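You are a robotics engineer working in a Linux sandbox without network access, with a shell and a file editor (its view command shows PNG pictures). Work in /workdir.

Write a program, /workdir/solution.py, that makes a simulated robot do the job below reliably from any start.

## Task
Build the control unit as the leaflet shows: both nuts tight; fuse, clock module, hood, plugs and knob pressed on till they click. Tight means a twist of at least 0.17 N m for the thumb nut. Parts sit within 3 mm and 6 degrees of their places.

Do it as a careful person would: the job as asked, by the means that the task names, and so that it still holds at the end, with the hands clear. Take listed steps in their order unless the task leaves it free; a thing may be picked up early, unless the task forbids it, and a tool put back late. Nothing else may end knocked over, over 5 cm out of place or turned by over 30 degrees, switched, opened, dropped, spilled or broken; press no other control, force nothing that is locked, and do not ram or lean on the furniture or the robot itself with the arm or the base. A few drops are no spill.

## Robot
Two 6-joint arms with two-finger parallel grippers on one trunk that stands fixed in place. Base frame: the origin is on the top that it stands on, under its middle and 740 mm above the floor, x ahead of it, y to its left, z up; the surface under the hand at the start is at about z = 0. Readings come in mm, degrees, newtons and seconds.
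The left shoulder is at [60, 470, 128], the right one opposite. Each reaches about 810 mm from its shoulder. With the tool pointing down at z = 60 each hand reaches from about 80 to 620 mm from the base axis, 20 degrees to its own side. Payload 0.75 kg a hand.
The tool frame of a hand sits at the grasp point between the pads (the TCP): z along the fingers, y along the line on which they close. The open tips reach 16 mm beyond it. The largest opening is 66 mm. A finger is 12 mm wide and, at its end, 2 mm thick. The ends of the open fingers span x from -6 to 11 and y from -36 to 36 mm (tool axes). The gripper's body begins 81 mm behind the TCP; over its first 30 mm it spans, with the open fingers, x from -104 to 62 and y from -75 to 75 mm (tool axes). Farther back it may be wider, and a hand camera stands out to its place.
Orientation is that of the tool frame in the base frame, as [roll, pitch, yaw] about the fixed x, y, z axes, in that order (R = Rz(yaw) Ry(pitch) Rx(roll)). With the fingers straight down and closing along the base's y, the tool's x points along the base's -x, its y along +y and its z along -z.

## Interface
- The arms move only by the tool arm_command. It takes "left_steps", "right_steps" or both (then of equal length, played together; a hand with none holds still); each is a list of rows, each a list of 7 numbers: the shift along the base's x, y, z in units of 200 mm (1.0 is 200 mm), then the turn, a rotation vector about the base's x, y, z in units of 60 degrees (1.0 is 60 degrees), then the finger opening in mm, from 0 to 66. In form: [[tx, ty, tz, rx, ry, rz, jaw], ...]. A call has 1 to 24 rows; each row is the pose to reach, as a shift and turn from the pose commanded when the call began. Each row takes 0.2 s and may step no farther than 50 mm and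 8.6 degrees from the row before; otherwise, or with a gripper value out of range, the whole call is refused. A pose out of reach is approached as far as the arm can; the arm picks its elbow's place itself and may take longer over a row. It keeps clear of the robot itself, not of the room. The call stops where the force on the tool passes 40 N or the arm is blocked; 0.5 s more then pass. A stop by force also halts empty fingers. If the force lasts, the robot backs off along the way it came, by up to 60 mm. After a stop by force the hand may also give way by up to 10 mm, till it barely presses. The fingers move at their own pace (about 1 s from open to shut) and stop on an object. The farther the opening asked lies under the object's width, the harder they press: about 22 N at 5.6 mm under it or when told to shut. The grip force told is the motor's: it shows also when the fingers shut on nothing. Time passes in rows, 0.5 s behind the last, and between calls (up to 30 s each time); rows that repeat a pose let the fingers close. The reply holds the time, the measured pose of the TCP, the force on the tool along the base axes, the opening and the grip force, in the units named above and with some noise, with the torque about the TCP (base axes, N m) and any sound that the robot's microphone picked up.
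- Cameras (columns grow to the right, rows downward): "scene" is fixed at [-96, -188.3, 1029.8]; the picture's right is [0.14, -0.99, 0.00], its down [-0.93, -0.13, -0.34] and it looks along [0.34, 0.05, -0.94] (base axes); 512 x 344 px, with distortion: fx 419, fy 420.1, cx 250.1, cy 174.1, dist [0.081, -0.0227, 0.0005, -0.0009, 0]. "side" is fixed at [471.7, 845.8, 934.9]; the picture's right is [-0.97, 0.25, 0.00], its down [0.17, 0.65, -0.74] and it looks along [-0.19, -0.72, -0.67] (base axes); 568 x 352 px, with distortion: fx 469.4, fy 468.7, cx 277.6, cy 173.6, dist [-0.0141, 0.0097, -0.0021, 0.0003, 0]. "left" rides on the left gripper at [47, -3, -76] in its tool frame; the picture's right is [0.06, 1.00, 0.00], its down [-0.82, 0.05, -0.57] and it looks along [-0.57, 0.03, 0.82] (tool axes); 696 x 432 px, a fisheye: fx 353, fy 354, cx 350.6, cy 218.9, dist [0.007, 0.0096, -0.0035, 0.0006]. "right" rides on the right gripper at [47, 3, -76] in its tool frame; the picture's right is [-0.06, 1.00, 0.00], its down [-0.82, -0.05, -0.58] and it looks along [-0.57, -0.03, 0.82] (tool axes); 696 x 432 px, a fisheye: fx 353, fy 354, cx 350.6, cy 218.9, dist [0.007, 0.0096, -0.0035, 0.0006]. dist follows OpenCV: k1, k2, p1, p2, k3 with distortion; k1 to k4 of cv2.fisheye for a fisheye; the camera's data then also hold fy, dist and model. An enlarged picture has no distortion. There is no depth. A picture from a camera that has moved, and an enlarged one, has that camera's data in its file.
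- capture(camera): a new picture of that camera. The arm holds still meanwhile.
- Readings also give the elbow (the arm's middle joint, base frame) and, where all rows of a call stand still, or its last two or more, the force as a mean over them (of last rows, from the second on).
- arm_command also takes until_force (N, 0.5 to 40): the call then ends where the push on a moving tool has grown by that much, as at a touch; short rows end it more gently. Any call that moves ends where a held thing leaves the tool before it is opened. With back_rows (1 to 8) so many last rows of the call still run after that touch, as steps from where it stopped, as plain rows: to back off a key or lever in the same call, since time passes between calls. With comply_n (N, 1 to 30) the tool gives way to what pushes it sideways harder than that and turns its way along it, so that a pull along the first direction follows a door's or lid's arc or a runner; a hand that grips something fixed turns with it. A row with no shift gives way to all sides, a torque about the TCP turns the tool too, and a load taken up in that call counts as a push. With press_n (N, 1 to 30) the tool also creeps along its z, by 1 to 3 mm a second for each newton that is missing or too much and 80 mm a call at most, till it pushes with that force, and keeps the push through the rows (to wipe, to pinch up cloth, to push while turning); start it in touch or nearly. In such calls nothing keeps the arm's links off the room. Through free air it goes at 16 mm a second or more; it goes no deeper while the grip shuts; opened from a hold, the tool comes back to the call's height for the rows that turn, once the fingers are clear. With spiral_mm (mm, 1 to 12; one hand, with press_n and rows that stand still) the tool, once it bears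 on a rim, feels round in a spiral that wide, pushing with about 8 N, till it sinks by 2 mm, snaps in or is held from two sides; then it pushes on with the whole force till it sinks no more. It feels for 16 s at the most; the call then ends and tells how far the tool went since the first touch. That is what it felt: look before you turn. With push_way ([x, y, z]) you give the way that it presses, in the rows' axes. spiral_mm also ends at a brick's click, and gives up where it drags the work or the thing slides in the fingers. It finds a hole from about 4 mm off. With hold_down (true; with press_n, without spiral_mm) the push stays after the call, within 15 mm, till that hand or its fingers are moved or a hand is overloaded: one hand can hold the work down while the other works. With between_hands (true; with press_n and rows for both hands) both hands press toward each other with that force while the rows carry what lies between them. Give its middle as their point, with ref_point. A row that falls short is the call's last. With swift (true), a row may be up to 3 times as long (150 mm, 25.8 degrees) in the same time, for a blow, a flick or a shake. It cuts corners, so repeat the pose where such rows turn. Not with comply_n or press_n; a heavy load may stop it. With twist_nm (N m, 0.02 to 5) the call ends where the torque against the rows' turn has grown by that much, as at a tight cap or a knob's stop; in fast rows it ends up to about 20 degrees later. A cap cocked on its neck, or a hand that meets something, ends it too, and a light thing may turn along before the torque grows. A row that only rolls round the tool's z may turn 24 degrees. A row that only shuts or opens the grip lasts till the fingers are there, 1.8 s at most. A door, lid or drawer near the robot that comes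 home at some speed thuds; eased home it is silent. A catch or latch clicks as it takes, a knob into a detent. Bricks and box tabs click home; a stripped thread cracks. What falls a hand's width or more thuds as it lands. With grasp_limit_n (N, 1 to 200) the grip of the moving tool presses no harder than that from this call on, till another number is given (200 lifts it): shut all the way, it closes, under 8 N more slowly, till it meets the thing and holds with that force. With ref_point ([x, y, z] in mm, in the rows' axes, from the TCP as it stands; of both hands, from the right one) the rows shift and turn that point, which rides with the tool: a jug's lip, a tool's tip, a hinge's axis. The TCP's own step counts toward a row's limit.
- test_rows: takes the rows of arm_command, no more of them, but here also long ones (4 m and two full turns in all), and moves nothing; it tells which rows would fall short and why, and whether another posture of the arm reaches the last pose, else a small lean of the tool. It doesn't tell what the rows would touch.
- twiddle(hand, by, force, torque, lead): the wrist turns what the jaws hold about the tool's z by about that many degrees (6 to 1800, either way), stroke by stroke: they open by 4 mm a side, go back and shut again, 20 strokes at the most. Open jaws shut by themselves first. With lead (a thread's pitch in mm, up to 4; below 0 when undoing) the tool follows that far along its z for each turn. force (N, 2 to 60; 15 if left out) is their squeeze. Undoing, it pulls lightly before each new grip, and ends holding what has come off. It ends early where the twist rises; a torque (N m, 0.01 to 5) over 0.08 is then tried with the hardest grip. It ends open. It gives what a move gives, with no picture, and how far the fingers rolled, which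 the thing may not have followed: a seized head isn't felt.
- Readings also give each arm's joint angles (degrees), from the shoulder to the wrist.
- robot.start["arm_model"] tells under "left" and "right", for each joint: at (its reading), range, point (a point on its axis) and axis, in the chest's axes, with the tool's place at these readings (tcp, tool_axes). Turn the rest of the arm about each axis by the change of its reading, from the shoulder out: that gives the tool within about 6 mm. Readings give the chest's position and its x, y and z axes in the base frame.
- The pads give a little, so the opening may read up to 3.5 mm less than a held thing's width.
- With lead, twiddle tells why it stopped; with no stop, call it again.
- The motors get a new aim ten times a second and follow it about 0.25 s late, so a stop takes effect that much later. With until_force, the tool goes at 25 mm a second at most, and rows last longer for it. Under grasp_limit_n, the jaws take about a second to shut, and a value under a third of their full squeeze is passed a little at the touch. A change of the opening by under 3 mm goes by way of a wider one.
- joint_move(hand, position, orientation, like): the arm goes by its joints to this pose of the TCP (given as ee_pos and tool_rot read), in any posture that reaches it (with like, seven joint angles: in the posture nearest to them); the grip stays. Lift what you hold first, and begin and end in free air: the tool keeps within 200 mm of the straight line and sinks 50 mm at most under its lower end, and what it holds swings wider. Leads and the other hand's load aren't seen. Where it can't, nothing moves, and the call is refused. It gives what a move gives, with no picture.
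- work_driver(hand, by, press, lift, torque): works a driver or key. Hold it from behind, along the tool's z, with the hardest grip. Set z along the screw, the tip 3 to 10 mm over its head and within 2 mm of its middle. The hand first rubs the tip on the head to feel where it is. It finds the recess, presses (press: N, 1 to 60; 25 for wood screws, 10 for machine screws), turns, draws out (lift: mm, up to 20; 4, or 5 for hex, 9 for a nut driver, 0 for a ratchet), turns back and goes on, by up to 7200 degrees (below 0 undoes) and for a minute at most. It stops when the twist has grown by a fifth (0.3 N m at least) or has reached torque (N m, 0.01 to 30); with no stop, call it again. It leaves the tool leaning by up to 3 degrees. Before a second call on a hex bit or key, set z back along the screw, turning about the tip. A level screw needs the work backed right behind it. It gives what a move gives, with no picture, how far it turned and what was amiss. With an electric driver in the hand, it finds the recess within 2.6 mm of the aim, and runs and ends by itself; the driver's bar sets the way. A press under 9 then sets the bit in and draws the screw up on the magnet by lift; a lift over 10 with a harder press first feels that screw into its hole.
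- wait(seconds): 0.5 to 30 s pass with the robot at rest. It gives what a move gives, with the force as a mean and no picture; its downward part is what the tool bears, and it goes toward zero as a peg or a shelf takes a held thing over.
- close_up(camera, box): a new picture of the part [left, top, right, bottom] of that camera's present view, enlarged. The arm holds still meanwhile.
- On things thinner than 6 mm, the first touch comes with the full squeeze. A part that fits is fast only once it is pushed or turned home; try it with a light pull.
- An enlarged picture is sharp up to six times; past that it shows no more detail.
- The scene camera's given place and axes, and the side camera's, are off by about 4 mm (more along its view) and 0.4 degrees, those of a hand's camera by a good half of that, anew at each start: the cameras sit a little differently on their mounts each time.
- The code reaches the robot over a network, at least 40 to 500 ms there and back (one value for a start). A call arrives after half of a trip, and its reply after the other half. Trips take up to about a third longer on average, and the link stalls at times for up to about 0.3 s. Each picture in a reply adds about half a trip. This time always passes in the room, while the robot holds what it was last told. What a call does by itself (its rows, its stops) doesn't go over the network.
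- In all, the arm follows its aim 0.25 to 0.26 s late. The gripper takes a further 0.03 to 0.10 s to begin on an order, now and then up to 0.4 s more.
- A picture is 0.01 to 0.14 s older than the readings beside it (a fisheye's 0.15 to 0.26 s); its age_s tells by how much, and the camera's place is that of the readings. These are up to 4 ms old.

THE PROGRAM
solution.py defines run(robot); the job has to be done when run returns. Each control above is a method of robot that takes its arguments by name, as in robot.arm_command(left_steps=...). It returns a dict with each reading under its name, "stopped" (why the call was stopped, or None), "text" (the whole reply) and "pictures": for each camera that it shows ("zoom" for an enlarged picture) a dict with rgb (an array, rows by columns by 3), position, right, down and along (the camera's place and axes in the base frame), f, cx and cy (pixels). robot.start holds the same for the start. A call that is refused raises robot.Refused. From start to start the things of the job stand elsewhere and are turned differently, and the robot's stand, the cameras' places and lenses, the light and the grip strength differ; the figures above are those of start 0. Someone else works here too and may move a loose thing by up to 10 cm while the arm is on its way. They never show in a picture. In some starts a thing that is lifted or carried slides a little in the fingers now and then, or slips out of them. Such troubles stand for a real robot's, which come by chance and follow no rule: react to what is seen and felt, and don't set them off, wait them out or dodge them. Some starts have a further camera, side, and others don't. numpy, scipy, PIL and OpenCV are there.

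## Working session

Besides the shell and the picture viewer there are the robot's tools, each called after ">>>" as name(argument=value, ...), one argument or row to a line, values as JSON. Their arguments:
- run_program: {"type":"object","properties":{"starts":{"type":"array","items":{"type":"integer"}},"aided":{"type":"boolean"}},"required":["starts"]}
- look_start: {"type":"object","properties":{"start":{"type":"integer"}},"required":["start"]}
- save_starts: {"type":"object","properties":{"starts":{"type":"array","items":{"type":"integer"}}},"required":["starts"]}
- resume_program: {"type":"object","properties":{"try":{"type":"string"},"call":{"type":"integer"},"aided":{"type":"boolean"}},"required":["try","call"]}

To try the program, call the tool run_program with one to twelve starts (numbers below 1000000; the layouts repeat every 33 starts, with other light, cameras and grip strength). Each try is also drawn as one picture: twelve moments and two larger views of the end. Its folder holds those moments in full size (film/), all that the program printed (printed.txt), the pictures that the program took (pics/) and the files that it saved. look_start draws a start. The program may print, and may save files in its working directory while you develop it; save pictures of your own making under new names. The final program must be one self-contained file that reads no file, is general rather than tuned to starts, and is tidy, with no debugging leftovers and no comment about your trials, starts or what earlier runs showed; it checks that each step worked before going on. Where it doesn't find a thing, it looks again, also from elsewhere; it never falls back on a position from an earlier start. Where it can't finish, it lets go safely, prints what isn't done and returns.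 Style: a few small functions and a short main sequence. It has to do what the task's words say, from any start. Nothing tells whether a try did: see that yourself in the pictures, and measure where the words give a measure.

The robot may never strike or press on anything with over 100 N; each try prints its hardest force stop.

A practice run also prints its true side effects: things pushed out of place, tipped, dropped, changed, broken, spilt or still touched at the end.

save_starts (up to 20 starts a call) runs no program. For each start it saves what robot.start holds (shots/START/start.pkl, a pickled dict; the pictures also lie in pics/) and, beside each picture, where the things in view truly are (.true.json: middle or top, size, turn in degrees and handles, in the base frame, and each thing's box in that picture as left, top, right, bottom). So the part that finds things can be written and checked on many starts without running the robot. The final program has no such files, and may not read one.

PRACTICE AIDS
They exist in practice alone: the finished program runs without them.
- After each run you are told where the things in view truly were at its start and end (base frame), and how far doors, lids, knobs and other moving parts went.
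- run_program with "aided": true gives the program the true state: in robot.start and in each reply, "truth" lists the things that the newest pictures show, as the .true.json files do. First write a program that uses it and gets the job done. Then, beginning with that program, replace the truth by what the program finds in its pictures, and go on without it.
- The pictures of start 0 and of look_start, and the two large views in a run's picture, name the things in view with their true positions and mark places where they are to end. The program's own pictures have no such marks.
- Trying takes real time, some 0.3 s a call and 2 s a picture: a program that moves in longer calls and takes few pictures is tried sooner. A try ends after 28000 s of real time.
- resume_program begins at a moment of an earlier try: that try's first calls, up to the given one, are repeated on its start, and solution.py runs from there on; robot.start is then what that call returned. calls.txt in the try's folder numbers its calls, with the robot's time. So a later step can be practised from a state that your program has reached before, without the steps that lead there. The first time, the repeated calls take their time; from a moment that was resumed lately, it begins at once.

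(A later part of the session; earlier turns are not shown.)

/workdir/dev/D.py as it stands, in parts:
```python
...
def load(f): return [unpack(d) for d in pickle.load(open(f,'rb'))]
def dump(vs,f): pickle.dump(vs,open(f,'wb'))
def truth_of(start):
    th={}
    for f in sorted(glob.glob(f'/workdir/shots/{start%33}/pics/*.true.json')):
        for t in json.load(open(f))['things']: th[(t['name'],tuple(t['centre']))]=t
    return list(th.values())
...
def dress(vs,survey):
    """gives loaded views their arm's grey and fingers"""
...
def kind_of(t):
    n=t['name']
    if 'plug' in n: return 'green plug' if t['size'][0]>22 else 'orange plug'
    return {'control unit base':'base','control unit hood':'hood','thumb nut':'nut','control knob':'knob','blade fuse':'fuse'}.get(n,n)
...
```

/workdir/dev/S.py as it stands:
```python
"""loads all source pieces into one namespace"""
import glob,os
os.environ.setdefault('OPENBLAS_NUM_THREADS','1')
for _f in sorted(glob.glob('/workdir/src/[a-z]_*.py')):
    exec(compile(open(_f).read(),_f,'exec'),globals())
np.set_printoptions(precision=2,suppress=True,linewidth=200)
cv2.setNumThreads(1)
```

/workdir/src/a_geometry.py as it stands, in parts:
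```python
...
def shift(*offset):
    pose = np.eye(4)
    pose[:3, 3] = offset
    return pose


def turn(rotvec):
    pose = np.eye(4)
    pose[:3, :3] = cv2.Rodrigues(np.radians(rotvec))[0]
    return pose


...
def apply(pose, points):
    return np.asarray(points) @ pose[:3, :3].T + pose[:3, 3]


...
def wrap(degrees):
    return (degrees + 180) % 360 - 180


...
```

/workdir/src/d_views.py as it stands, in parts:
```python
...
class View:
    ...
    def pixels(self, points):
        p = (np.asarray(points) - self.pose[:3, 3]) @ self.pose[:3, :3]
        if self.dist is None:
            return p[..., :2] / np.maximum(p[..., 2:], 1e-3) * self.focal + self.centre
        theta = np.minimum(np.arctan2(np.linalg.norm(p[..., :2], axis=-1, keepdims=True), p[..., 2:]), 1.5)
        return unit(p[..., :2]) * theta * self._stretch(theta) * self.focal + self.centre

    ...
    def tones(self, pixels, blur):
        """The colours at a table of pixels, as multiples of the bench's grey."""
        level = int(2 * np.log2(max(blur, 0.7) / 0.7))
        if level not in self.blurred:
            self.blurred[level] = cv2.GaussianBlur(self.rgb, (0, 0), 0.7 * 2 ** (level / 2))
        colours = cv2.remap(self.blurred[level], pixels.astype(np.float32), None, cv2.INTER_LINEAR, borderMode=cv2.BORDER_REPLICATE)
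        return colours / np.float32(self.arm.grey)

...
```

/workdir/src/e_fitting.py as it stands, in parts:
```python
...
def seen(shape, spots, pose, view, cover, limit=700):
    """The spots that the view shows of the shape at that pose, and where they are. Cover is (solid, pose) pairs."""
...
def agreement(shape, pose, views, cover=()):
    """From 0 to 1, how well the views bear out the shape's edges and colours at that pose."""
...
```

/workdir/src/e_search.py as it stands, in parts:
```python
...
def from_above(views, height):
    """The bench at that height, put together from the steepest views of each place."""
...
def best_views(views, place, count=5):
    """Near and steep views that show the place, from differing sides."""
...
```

```bash
cd /workdir && cat > dev/t_true.py <<'E'
import sys; sys.path[:0]=['/workdir/dev']
from D import *
ALL=(0,1,2,3,4,5,6,7,9,10,11,14,16,17)
def true_poses(s,sv):
    tr=truth_of(s); A=[];B=[]
    for t in tr:
        kind=kind_of(t); sh=SHAPES[kind]; c=np.array(t['centre'])
        if t['tilt']>9 or sh.radius<30 or kind=='base': continue
        vs=best_views(sv,c); T=fit(sh,fit(sh,shift(*c)@turn(Z*t['yaw'])@shift(*-sh.centre),vs,12),vs,4)
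        A.append(np.r_[apply(T,sh.centre)-c]); B.append(wrap(np.degrees(np.arctan2(T[1,0],T[0,0]))-t['yaw']))
    off=np.median(A,0); out=[]
    for t in tr:
        kind=kind_of(t); sh=SHAPES[kind]; c=np.array(t['centre'])+off; vs=best_views(sv,c); best=[]
        for az in ([0] if t['tilt']<3 or t['tilt']>175 else range(0,360,30)):
          for yaw in ([t['yaw']] if t['tilt']<60 or kind in ROUND else [t['yaw'],t['yaw']+90]):
            T=shift(*c)@turn(Z*yaw)@turn(t['tilt']*np.array([np.cos(np.radians(az)),np.sin(np.radians(az)),0]))@shift(*-sh.centre)
            if t['tilt']>60 and kind not in ROUND and az%90: continue
            T=fit(sh,fit(sh,T,vs,6,spread=(4,4,2,1,1,2)),vs,2,spread=(2,2,2,4,4,4)); best.append((agreement(sh,T,vs),T))
        out.append((kind,*max(best,key=lambda b:b[0]),t))
    return out
if __name__=='__main__':
    for s in map(int,sys.argv[1:]):
        sv=load(f'/workdir/data/survey{s}.pkl'); dress(sv,sv); o=true_poses(s,sv); dump(o,f'/workdir/data/true{s}.pkl'); print(s,' '.join('%s%.2f'%(k[:2],q) for k,q,_,_ in o),flush=True)
E
python dev/t_true.py 0 1 2 3 4 5 6 > /tmp/a.txt 2>&1 & python dev/t_true.py 7 9 10 11 14 16 17 > /tmp/b.txt 2>&1; wait; cat /tmp/a.txt /tmp/b.txt
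cat > dev/t_col.py <<'E'
import sys; sys.path[:0]=['/workdir/dev']
from t_true import *
st={}
for s in ALL:
    sv=load(f'/workdir/data/survey{s}.pkl'); dress(sv,sv)
    for kind,q,T,t in pickle.load(open(f'/workdir/data/true{s}.pkl','rb')):
        sh=SHAPES[kind]
        for v in best_views(sv,apply(T,sh.centre)):
            sp,P=seen(sh,sh.faces,T,v,(),300)
            if len(P)<3: continue
            hsv=cv2.cvtColor(v.tones(v.pixels(P)[None],0.7),cv2.COLOR_RGB2HSV)[0]; up=(sh.normals[sp.faces[:,0]]@T[:3,:3].T)[:,2]>0.7
            for c in set(sp.colours)-{0}:
                for u in (True,False):
                    m=(sp.colours==c)&(up==u)
                    if m.sum()>4:
                        h=hsv[m].copy(); h0=list(COLOURS.values())[c][0]; h[:,0]=wrap(h[:,0]-h0)+h0; st.setdefault((kind,list(COLOURS)[c],'top' if u else 'side'),[]).append(np.median(h,0))
    m=from_above(sv,0); hsv=cv2.cvtColor(m,cv2.COLOR_RGB2HSV)[40:240,100:480].reshape(-1,3); st.setdefault(('table','',''),[]).extend(hsv[(hsv[:,1]<0.15)&(hsv[:,2]>0.6)][::500])
for k,v in sorted(st.items()):
    p=np.percentile(v,[3,50,97],axis=0); print(*k,'H',p[:,0].round(),'S',p[:,1].round(2),'V',p[:,2].round(2))
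E
python dev/t_col.py
```

```text
0 ba0.30 su0.49 lo0.60 di0.48 sp0.48 sp0.50 sp0.47 sp0.38 nu0.49 nu0.59 fu0.61 cl0.57 gr0.39 or0.05 kn0.40 ho0.69
1 ba0.45 su0.62 lo0.57 di0.38 sp0.45 sp0.42 sp0.45 sp0.56 nu0.57 nu0.40 fu0.58 cl0.69 gr0.44 or0.21 kn0.42 ho0.57
2 ba0.35 su0.54 lo0.54 di0.28 sp0.42 sp0.56 sp0.40 sp0.48 nu0.45 nu0.52 fu0.54 cl0.40 gr0.38 or0.05 kn0.43 ho0.59
3 ba0.31 su0.48 lo0.50 di0.38 sp0.42 sp0.56 sp0.38 sp0.37 nu0.57 nu0.56 fu0.44 cl0.44 gr0.36 or0.07 kn0.46 ho0.46
4 ba0.31 su0.52 lo0.48 di0.41 sp0.48 sp0.48 sp0.49 sp0.52 nu0.59 nu0.59 fu0.64 cl0.36 gr0.39 or0.19 kn0.36 ho0.51
5 ba0.28 su0.53 lo0.45 di0.40 sp0.37 sp0.41 sp0.47 sp0.39 nu0.53 nu0.62 fu0.52 cl0.58 gr0.36 or0.35 kn0.37 ho0.45
6 ba0.31 su0.42 lo0.50 di0.40 sp0.46 sp0.44 sp0.54 sp0.43 nu0.38 nu0.50 fu0.54 cl0.54 gr0.36 or0.11 kn0.43 ho0.60
7 ba0.33 su0.58 lo0.49 di0.40 sp0.42 sp0.48 sp0.59 sp0.53 nu0.57 nu0.55 fu0.50 cl0.50 gr0.40 or0.10 kn0.45 ho0.52
9 ba0.29 su0.58 lo0.55 di0.52 sp0.43 sp0.45 sp0.51 sp0.47 nu0.49 nu0.37 fu0.58 cl0.56 gr0.38 or0.12 kn0.40 ho0.60
10 ba0.30 su0.50 lo0.33 di0.25 sp0.42 sp0.37 sp0.39 sp0.35 nu0.39 nu0.54 fu0.51 cl0.57 gr0.30 or0.15 kn0.35 ho0.53
11 ba0.27 su0.59 lo0.58 di0.49 sp0.44 sp0.42 sp0.47 sp0.41 nu0.59 nu0.54 fu0.45 cl0.64 gr0.40 or0.26 kn0.48 ho0.55
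14 ba0.33 su0.52 lo0.54 di0.50 sp0.49 sp0.59 sp0.39 sp0.50 nu0.35 nu0.57 fu0.57 cl0.42 gr0.36 or0.16 kn0.43 ho0.62
16 ba0.30 su0.55 lo0.59 di0.52 sp0.41 sp0.42 sp0.44 sp0.39 nu0.46 nu0.52 fu0.45 cl0.61 gr0.38 or0.11 kn0.38 ho0.58
17 ba0.33 su0.50 lo0.37 di0.49 sp0.43 sp0.40 sp0.47 sp0.43 nu0.34 nu0.52 fu0.66 cl0.55 gr0.35 or0.19 kn0.39 ho0.48
base dark side H [-143.  -85.   22.] S [0.03 0.04 0.1 ] V [0.32 0.47 0.58]
base dark top H [-140. -107.  -59.] S [0.03 0.04 0.07] V [0.55 0.7  0.94]
base yellow top H [42. 46. 55.] S [0.34 0.51 0.57] V [1.2  1.52 1.94]
clock module black side H [39. 39. 39.] S [0.23 0.23 0.23] V [0.26 0.26 0.26]
clock module black top H [-26. -10.  19.] S [0.04 0.05 0.27] V [0.43 0.58 0.82]
clock module brown side H [10. 21. 26.] S [0.17 0.36 0.47] V [0.38 0.53 0.66]
clock module brown top H [18. 21. 24.] S [0.23 0.34 0.39] V [0.82 1.03 1.33]
display board black side H [-144. -138.  149.] S [0.14 0.41 0.56] V [0.15 0.24 0.38]
display board blue side H [215. 219. 222.] S [0.29 0.45 0.55] V [0.37 0.57 0.81]
display board blue top H [216. 218. 224.] S [0.23 0.57 0.7 ] V [0.74 0.94 1.15]
display board green side H [128. 136. 175.] S [0.42 0.58 0.63] V [0.21 0.52 0.77]
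display board green top H [126. 130. 132.] S [0.37 0.57 0.72] V [0.46 0.63 0.87]
display board orange side H [15. 22. 27.] S [0.59 0.72 0.82] V [0.4  0.72 1.08]
display board yellow top H [37. 42. 46.] S [0.22 0.33 0.45] V [1.05 1.33 1.53]
fuse red side H [221. 362. 366.] S [0.16 0.45 0.6 ] V [0.61 0.97 1.48]
fuse red top H [358. 362. 363.] S [0.34 0.69 0.77] V [1.23 1.64 1.92]
green plug black top H [116. 123. 128.] S [0.28 0.39 0.45] V [0.66 0.9  1.14]
green plug green side H [121. 127. 135.] S [0.32 0.45 0.51] V [0.45 0.63 0.86]
green plug green top H [114. 121. 129.] S [0.24 0.29 0.48] V [0.95 1.23 1.43]
green plug pale top H [103. 113. 128.] S [0.17 0.22 0.25] V [1.15 1.45 1.72]
hood cream side H [31. 42. 53.] S [0.06 0.08 0.15] V [0.75 1.09 1.42]
hood cream top H [29. 38. 49.] S [0.06 0.08 0.13] V [1.18 1.5  1.67]
knob black side H [-151.   14.  107.] S [0.02 0.04 0.2 ] V [0.15 0.26 0.39]
knob black top H [-146.   12.   83.] S [0.02 0.03 0.07] V [0.46 0.63 0.96]
knob pale top H [-122.   15.   60.] S [0.01 0.05 0.09] V [1.03 1.47 2.12]
logic board black side H [114. 137. 145.] S [0.16 0.43 0.62] V [0.15 0.25 0.43]
logic board black top H [ -1. 107. 139.] S [0.02 0.05 0.14] V [0.31 0.48 0.74]
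logic board green side H [142. 144. 148.] S [0.27 0.41 0.65] V [0.45 0.66 0.95]
logic board green top H [137. 142. 144.] S [0.17 0.53 0.62] V [0.68 0.83 1.23]
logic board yellow top H [47. 55. 70.] S [0.19 0.4  0.44] V [1.07 1.27 1.64]
nut black side H [-153.    0.   96.] S [0.02 0.04 0.2 ] V [0.22 0.32 0.5 ]
nut black top H [-112.   -0.   59.] S [0.01 0.04 0.06] V [0.32 0.48 0.76]
orange plug black top H [20. 23. 25.] S [0.46 0.6  0.67] V [1.09 1.24 1.45]
orange plug orange side H [19. 21. 23.] S [0.51 0.65 0.77] V [0.66 0.88 1.2 ]
orange plug orange top H [20. 23. 27.] S [0.42 0.51 0.64] V [1.43 1.56 1.79]
orange plug pale top H [19. 22. 26.] S [0.28 0.39 0.46] V [1.62 1.78 1.97]
spacer cream side H [21. 36. 77.] S [0.04 0.13 0.18] V [0.61 0.87 1.42]
spacer cream top H [-10.  28.  88.] S [0.02 0.09 0.15] V [1.36 1.63 1.96]
supply board black side H [-4.  2.  5.] S [0.41 0.57 0.74] V [0.2  0.27 0.33]
supply board black top H [-33.   1.  14.] S [0.04 0.07 0.18] V [0.29 0.47 0.64]
supply board blue side H [227. 271. 324.] S [0.41 0.5  0.58] V [0.31 0.46 0.74]
supply board blue top H [217. 219. 222.] S [0.4  0.56 0.66] V [1.03 1.4  1.62]
supply board red side H [359. 360. 362.] S [0.22 0.51 0.6 ] V [0.68 0.75 0.96]
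supply board red top H [359. 360. 362.] S [0.33 0.59 0.7 ] V [0.84 1.11 1.4 ]
supply board yellow top H [23. 29. 35.] S [0.33 0.52 0.59] V [1.13 1.46 1.72]
table   H [  5. 178. 355.] S [0.   0.02 0.09] V [0.65 1.05 1.26]
```

```bash
cd /workdir; ls; ls src dev data | head -100; wc -l src/*.py dev/*.py
```

```text
data
data_old
dev
pics
runs
shots
solution.py
src
start0
data:
dims.pkl
errors0.pkl
errors1.pkl
errors10.pkl
errors11.pkl
errors14.pkl
errors16.pkl
errors17.pkl
errors2.pkl
errors3.pkl
errors4.pkl
errors5.pkl
errors6.pkl
errors7.pkl
errors9.pkl
fits.pkl
found0.pkl
found11.pkl
found16.pkl
found4.pkl
found6.pkl
found7.pkl
odd0.pkl
odd1.pkl
odd10.pkl
odd11.pkl
odd14.pkl
odd16.pkl
odd17.pkl
odd2.pkl
odd3.pkl
odd4.pkl
odd5.pkl
odd6.pkl
odd7.pkl
odd9.pkl
survey0.pkl
survey1.pkl
survey10.pkl
survey11.pkl
survey14.pkl
survey16.pkl
survey17.pkl
survey2.pkl
survey3.pkl
survey4.pkl
survey5.pkl
survey6.pkl
survey7.pkl
survey9.pkl
true0.pkl
true1.pkl
true10.pkl
true11.pkl
true14.pkl
true16.pkl
true17.pkl
true2.pkl
true3.pkl
true4.pkl
true5.pkl
true6.pkl
true7.pkl
true9.pkl

dev:
D.py
S.py
__pycache__
ba.py
fit1.py
fit2.py
fit3.py
kin.py
mont.py
show.py
t_cal.py
t_cal2.py
t_col.py
t_dims.py
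t_find.py
t_fit.py
t_fit2.py
t_fit3.py
t_grip.py
t_meas.py
t_ortho.py
t_ov.py
t_recal.py
t_scale.py
t_survey.py
t_true.py
xl.py

src:
a_geometry.py
b_shapes.py
c_parts.py
d_views.py
   91 src/a_geometry.py
  123 src/b_shapes.py
   59 src/c_parts.py
   54 src/d_views.py
  108 src/e_fitting.py
  123 src/e_search.py
  107 src/f_arms.py
   63 src/g_calibration.py
   31 src/h_survey.py
   48 dev/D.py
    7 dev/S.py
   74 dev/ba.py
   23 dev/fit1.py
   18 dev/fit2.py
   28 dev/fit3.py
   29 dev/kin.py
   13 dev/mont.py
    8 dev/show.py
   44 dev/t_cal.py
   56 dev/t_cal2.py
   19 dev/t_col.py
   57 dev/t_dims.py
   28 dev/t_find.py
   23 dev/t_fit.py
   15 dev/t_fit2.py
   19 dev/t_fit3.py
   14 dev/t_grip.py
   15 dev/t_meas.py
   17 dev/t_ortho.py
   17 dev/t_ov.py
   10 dev/t_recal.py
   14 dev/t_scale.py
   36 dev/t_survey.py
   23 dev/t_true.py
   48 dev/xl.py
 1462 total
```

```bash
cd /workdir; cat src/a_geometry.py src/b_shapes.py src/c_parts.py
```

```text
"""Builds the control unit shown on the leaflet.

Lengths are in mm and angles in degrees. A pose is a 4 x 4 matrix in the base frame.
"""
import itertools
from dataclasses import dataclass, field

import cv2
import numpy as np
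from scipy.spatial.transform import Rotation

# ---------------------------------------------------------------- geometry

X, Y, Z = np.eye(3)
DOWN = np.diag([-1.0, 1.0, -1.0, 1.0])


def unit(v):
    return v / np.maximum(np.linalg.norm(v, axis=-1, keepdims=True), 1e-9)


def shift(*offset):
    pose = np.eye(4)
    pose[:3, 3] = offset
    return pose


def turn(rotvec):
    pose = np.eye(4)
    pose[:3, :3] = cv2.Rodrigues(np.radians(rotvec))[0]
    return pose


def rotvec(pose):
    return Rotation.from_matrix(pose[:3, :3]).as_rotvec(degrees=True)


def inverse(pose):
    return np.linalg.inv(pose)


def apply(pose, points):
    return np.asarray(points) @ pose[:3, :3].T + pose[:3, 3]


def nudged(pose, step):
    """The pose shifted by step[:3] and turned about its own origin by step[3:], in base axes."""
    moved = turn(step[3:]) @ pose
    moved[:3, 3] = pose[:3, 3] + step[:3]
    return moved


def gap(start, end):
    """The step that takes one pose to the other."""
    return np.r_[end[:3, 3] - start[:3, 3], rotvec(end[:3, :3] @ start[:3, :3].T)]


def raised(pose, height):
    return shift(0, 0, height) @ pose


def angle(a, b):
    return np.degrees(np.arccos(np.clip(unit(a) @ unit(b), -1, 1)))


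def wrap(degrees):
    return (degrees + 180) % 360 - 180


# ---------------------------------------------------------------- kinematics

JOINT_RANGE = np.array([[-175, 175], [-104, 70], [2, 178], [-175, 175], [-105, 126], [-175, 175]])
UPPER_ARM, FOREARM, HAND = np.array([60.0, 0, 300]), 300.0, 199.7


def forward(shoulder, q):
    """The tool's pose at the joint angles q."""
    return (shift(*shoulder) @ turn(Z * q[0]) @ turn(Y * q[1]) @ shift(*UPPER_ARM) @ turn(Y * q[2])
            @ shift(0, 0, FOREARM) @ turn(Z * q[3]) @ turn(Y * q[4]) @ turn(Z * q[5]) @ shift(0, 0, HAND))


def joints(shoulder, pose):
    """The joint angles (elbow up) that give the pose, or that come nearest to it."""
    wrist = pose[:3, 3] - HAND * pose[:3, 2] - shoulder
    upper, span = np.linalg.norm(UPPER_ARM), np.linalg.norm(wrist)
    bend = np.arccos(np.clip((span ** 2 - upper ** 2 - FOREARM ** 2) / (2 * upper * FOREARM), -1, 1))
    lean = np.arctan2(np.hypot(*wrist[:2]), wrist[2]) - np.arctan2(FOREARM * np.sin(bend), upper + FOREARM * np.cos(bend))
    crank = np.arctan2(UPPER_ARM[0], UPPER_ARM[2])
    q = np.degrees([np.arctan2(wrist[1], wrist[0]), lean - crank, bend + crank])
    r = (turn(Z * q[0]) @ turn(Y * (q[1] + q[2]))).T @ pose
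    return np.r_[q, np.degrees([np.arctan2(r[1, 2], r[0, 2]), np.arccos(np.clip(r[2, 2], -1, 1)), np.arctan2(r[2, 1], -r[2, 0])])]


# ---------------------------------------------------------------- shapes

SKIN = 0.03


def prism(colour, outline, z, taper=(0, 0)):
    """A convex block. The taper draws its lower outline in along x and y, or, below zero, its upper one."""
    middle, taper = outline.mean(0), np.array(taper)
    inward = (middle - outline) / (np.ptp(outline, axis=0) / 2)
    return (colour, np.insert(outline + inward * np.maximum(taper, 0), 2, z[0], axis=1),
            np.insert(outline + inward * np.maximum(-taper, 0), 2, z[1], axis=1))


def box(colour, x, y, length, width, *z, **taper):
    """With a single z it is a flat mark on a face."""
    corners = np.array([[-1, -1], [1, -1], [1, 1], [-1, 1]]) * [length / 2, width / 2]
    return prism(colour, corners + [x, y], z if len(z) == 2 else (z[0], z[0] + 0.1), **taper)


def disc(colour, x, y, diameter, *z, **taper):
    around = np.linspace(0, 2 * np.pi, 20, endpoint=False)
    corners = 0.506 * diameter * np.c_[np.cos(around), np.sin(around)]
    return prism(colour, corners + [x, y], z if len(z) == 2 else (z[0], z[0] + 0.1), **taper)


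class Solid:
    """Convex blocks, kept as the planes that bound them."""

    def __init__(self, blocks):
        self.blocks, planes = blocks, []
        for _, low, high in blocks:
            sides = unit(np.cross(np.roll(low + high, -1, axis=0) - low - high, high - low))
            normals = np.vstack([-Z, Z, sides])
            planes.append(np.c_[normals, (normals * np.vstack([low[0], high[0], low])).sum(1)])
        self.firsts = np.cumsum([0] + [len(p) for p in planes[:-1]])
        self.normals, self.levels = np.vstack(planes)[:, :3], np.vstack(planes)[:, 3]
        self.corners = np.vstack([outline for block in blocks for outline in block[1:]])
        self.centre, self.size = (self.corners.min(0) + self.corners.max(0)) / 2, np.ptp(self.corners, axis=0)
        self.radius = np.linalg.norm(self.corners - self.centre, axis=1).max()

    def distance(self, points):
        """About how far the points lie outside."""
        return np.maximum.reduceat(self.normals @ points.T - self.levels[:, None], self.firsts).min(0)

    def hides(self, points, eye):
        near = np.linalg.norm(np.cross(self.centre - eye, unit(points - eye)), axis=1) < self.radius
        start = (self.normals @ points[near].T - self.levels[:, None] + SKIN).astype(np.float32)
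        end = (self.normals @ eye - self.levels + SKIN).astype(np.float32)[:, None]
        crossing = start / (start - end + 1e-9)
        enters = np.maximum.reduceat(np.where(start > 0, np.where(end > 0, 2, crossing), 0), self.firsts)
        leaves = np.minimum.reduceat(np.where(end > 0, crossing, 1), self.firsts)
        near[near] = (enters < leaves).any(0)
        return near


@dataclass
class Spots:
    """Points of a shape, each with the faces that meet there; along is zero for a point within a face."""
    points: np.ndarray
    along: np.ndarray
    faces: np.ndarray
    colours: np.ndarray

    def __getitem__(self, chosen):
        return Spots(self.points[chosen], self.along[chosen], self.faces[chosen], self.colours[chosen])


class Shape(Solid):
    """A solid with spots on its edges and faces, by which it is found in pictures."""

    def __init__(self, *blocks, spacing=1.0):
        super().__init__(blocks)
        self.spacing, self.random = spacing, np.random.default_rng(0)
        self.edges, self.faces = self._spread(self._edge_spots), self._spread(self._face_spots)
        self.points = np.vstack([self.corners, self.edges.points, self.faces.points])

    def _spread(self, spots_of):
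        rows = [(*spot, list(COLOURS).index(colour)) for (colour, low, high), first in zip(self.blocks, self.firsts)
                for spot in spots_of(low, high, first)]
        return Spots(*map(np.array, zip(*rows)))[self.random.permutation(len(rows))]

    def _edge_spots(self, low, high, first):
        for i in range(len(low)):
            side, before, after = first + 2 + i, first + 2 + (i - 1) % len(low), (i + 1) % len(low)
            edges = [(high[i], high[after], first + 1), (low[i], low[after], first), (low[i], high[i], before)]
            for a, b, other in edges[:3 if high[0, 2] - low[0, 2] > 0.2 else 1]:
                count = max(1, round(np.linalg.norm(b - a) / self.spacing))
                yield from ((a + (b - a) * (k + 0.5) / count, unit(b - a), (side, other)) for k in range(count))

    def _face_spots(self, low, high, first):
        sides = [np.array([low[i - 1], low[i], high[i], high[i - 1]]) for i in [*range(1, len(low)), 0]]
        for face, outline in enumerate([low, high, *sides], first):
            for b, c in zip(outline[1:], outline[2:]):
                area = np.linalg.norm(np.cross(b - outline[0], c - outline[0])) / 2
                for weights in self.random.dirichlet([1, 1, 1], int(area / (1.5 * self.spacing) ** 2 + self.random.random())):
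                    yield weights @ [outline[0], b, c], np.zeros(3), (face, face)

    def in_sight(self, spots, eye, limit):
        """Up to so many of the spots, seen from the eye. A round wall shows an edge only at its outline."""
        normals = self.normals[spots.faces]
        facing = np.einsum('nfk,nk->nf', normals, unit(eye - spots.points))
        smooth = (normals[:, 0] * normals[:, 1]).sum(1) > 0.93
        on_edge = np.where(smooth, facing[:, 0] * facing[:, 1] < 0, facing.max(1) > 0)
        on_face = facing[:, 0] > 0.15 + 0.85 * (np.arange(len(facing)) * 0.618 % 1)
        spots = spots[np.flatnonzero(on_edge if spots is self.edges else on_face)[:limit]]
        return spots[~self.hides(spots.points, eye)]


def hand(opening, inner=None):
    """The gripper in its tool frame; with inner, the room that its fingers sweep in closing to that width."""
    inner = opening if inner is None else inner
    levels = [(-72, -28, 29, 6, 27.5), (-50, -28, 29, 5.3, 27.5), (-31, -21, 20, 3.8, 23.3), (15.7, -1.6, 8.4, 0, 1.7)]
    blocks = [box('any', 0, 0, 44, 154, -112, -72), box('any', 42, 0, 42, 30, -100, -71),
              box('any', -36, 0, 136, 64, -150, -101), box('any', 0, 0, 64, 64, -215, -150)]
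    for side in (-1, 1):
        outlines = []
        for z, back, front, inside, outside in levels:
            near, far = sorted([side * (inner / 2 + inside), side * (opening / 2 + outside)])
            outlines.append(np.array([[back, near, z], [front, near, z], [front, far, z], [back, far, z]]))
        blocks += [('any', low, high) for low, high in zip(outlines, outlines[1:])]
    return Solid(blocks)


# ---------------------------------------------------------------- the parts, each in the axes it has in the finished unit

# Hue, its spread, saturation from and to, brightness from and to; the bench is grey and of brightness 1.
COLOURS = {
    'any': (0, 999, -1, 2, -1, 9), 'black': (0, 999, -1, 0.35, -1, 0.62), 'dark': (0, 999, -1, 0.35, -1, 0.8),
    'pale': (0, 999, -1, 0.3, 1.1, 9), 'cream': (40, 999, -1, 0.35, 0.8, 9),
    'red': (358, 14, 0.25, 2, 0.2, 9), 'orange': (24, 10, 0.55, 2, 0.3, 9), 'brown': (22, 14, 0.2, 0.65, 0.2, 9),
    'yellow': (45, 14, 0.25, 2, 0.5, 9), 'green': (135, 30, 0.2, 2, 0.15, 9), 'blue': (218, 16, 0.3, 2, 0.2, 9),
    'sky': (208, 16, 0.15, 0.5, 0.15, 9), 'pink': (350, 20, 0.12, 0.4, 0.3, 9),
}
POSTS = [(-62, 3), (62, 3)]


def board(colour, *components):
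    rings = [disc(tint, *post, size, z) for post in POSTS for tint, size, z in [('yellow', 14.4, 1.6), ('any', 6.8, 1.65)]]
    return Shape(box(colour, 0, 0, 156, 46, 0, 1.6), *rings, *components, spacing=2)


def plug(colour, ways):
    length = 5.08 * ways + 3.3
    marks = [box(tint, 5.08 * (way - (ways - 1) / 2), y, size, width, 26) for way in range(ways)
             for tint, y, size, width in [('black', 0, 3.3, 4.3), ('pale', -4.3, 3, 2), ('pale', 4.3, 3, 2)]]
    return Shape(box(colour, 0, 0, length, 12.6, 10.3, 26), box(colour, 0, 0, length - 3, 7.8, 2, 10.3),
                 box(colour, 0, 0, length - 3, 7.8, 0, 2, taper=(1, 1)), *marks)


SHAPES = {
    'base': Shape(box('dark', 0, 0, 170, 57.8, 0, 6.6), box('dark', 0, 0, 164, 52.6, 6.6, 10.8), box('dark', 0, 0, 7.7, 35.7, 10.8, 15),
                  box('yellow', 0, -21.5, 90, 3.3, 10.8), *[disc('dark', *post, 15.5, 10.8, 15) for post in POSTS],
                  *[disc('any', *post, 5.9, 15, 71) for post in POSTS],
                  *[disc('any', *post, 5.9, 71, 72, taper=(-0.8, -0.8)) for post in POSTS], spacing=2),
    'supply board': board('red', box('blue', -32, 3, 23.7, 21.8, 1.6, 17.5), box('black', 8, 3, 23, 8.8, 1.6, 9.4),
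                          disc('any', 41, 11.5, 8.4, 1.6, 14.3), disc('any', 41, -4.5, 8.4, 1.6, 14.3), box('black', -4, -16, 9.8, 4.2, 1.6, 3)),
    'logic board': board('green', box('black', 38, 6, 15.8, 18.4, 1.6, 16.6), box('black', 4, 3, 24.8, 10.8, 1.6, 9.6),
                         box('black', -30, 6, 17.8, 14, 1.6, 3)),
    'display board': board('blue', box('green', -15, 14, 26, 13, 1.6, 19.9), box('green', -15, 14, 21.8, 8.6, 19.9),
                           box('orange', 19, 14, 21, 13, 1.6, 19.9), box('orange', 19, 14, 16.6, 8.6, 19.9),
                           box('black', -16, -10, 31.6, 14.7, 1.6, 19.4), box('any', -16, -10, 28.2, 11.2, 19.4),
                           box('any', 19, -11, 11.8, 11.8, 1.6, 8.5), disc('any', 19, -11, 6, 8.5, 32)),
    'hood': Shape(box('cream', 0, 0, 170, 58, 0, 77), box('any', -15, 14, 28.6, 15.5, 77), box('any', 19, 14, 23.6, 15.5, 77),
                  box('any', -16, -10, 34.6, 17.5, 77), disc('any', 19, -11, 9.9, 77), spacing=2.5),
    'spacer': Shape(disc('cream', 0, 0, 14, 0, 22), disc('any', 0, 0, 7, 22), disc('any', 0, 0, 7, -0.1, 0.15)),
    'nut': Shape(disc('black', 0, 0, 23.8, 5, 13), disc('black', 0, 0, 13.7, 0, 5), disc('black', 0, 0, 7.2, 13),
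                 disc('black', 0, 0, 7.2, -0.1, 0.15)),
    'knob': Shape(disc('black', 0, 0, 21.7, 0, 16), disc('pale', 0, 0, 15.8, 16), disc('black', 0, 0, 7, -0.1, 0.15)),
    'fuse': Shape(box('red', 0, 0, 18.7, 4.8, 7, 19), *[box('any', x, 0, 5, 1.2, 2, 7) for x in (-4.65, 4.65)],
                  *[box('any', x, 0, 5, 1.2, 0, 2, taper=(1.2, 0.3)) for x in (-4.65, 4.65)]),
    'clock module': Shape(box('brown', 0, 0, 23.4, 13.5, 6.8, 18.5), box('black', 0, 0, 17.8, 4.4, 1.5, 6.8),
                          box('black', 0, 0, 17.8, 4.4, 0, 1.5, taper=(1, 1))),
    'green plug': plug('green', 4),
    'orange plug': plug('orange', 3),
    'tray': Shape(box('sky', 0, 0, 226, 140, 0, 14), spacing=3),
    'foam': Shape(box('pink', 0, 0, 228, 60, 0, 12), box('black', 95, 0, 18, 36, 12, 32), box('pale', 32, 0, 13, 29, 12, 28),
                  disc('black', -30, 0, 20, 12, 22), disc('any', -88, 0, 16, 12, 37), spacing=3),
    'rack': Shape(box('dark', 0, 0, 208, 130, 0, 3), *[box('dark', 0, y, 208, 8, 3, 13) for y in (-48, 48)], spacing=3),
    'leaflet': Shape(('any', box('any', 0, 2, 415, 4, 0)[1], box('any', 0, 152, 415, 4, 260)[1]), spacing=7),
}
```

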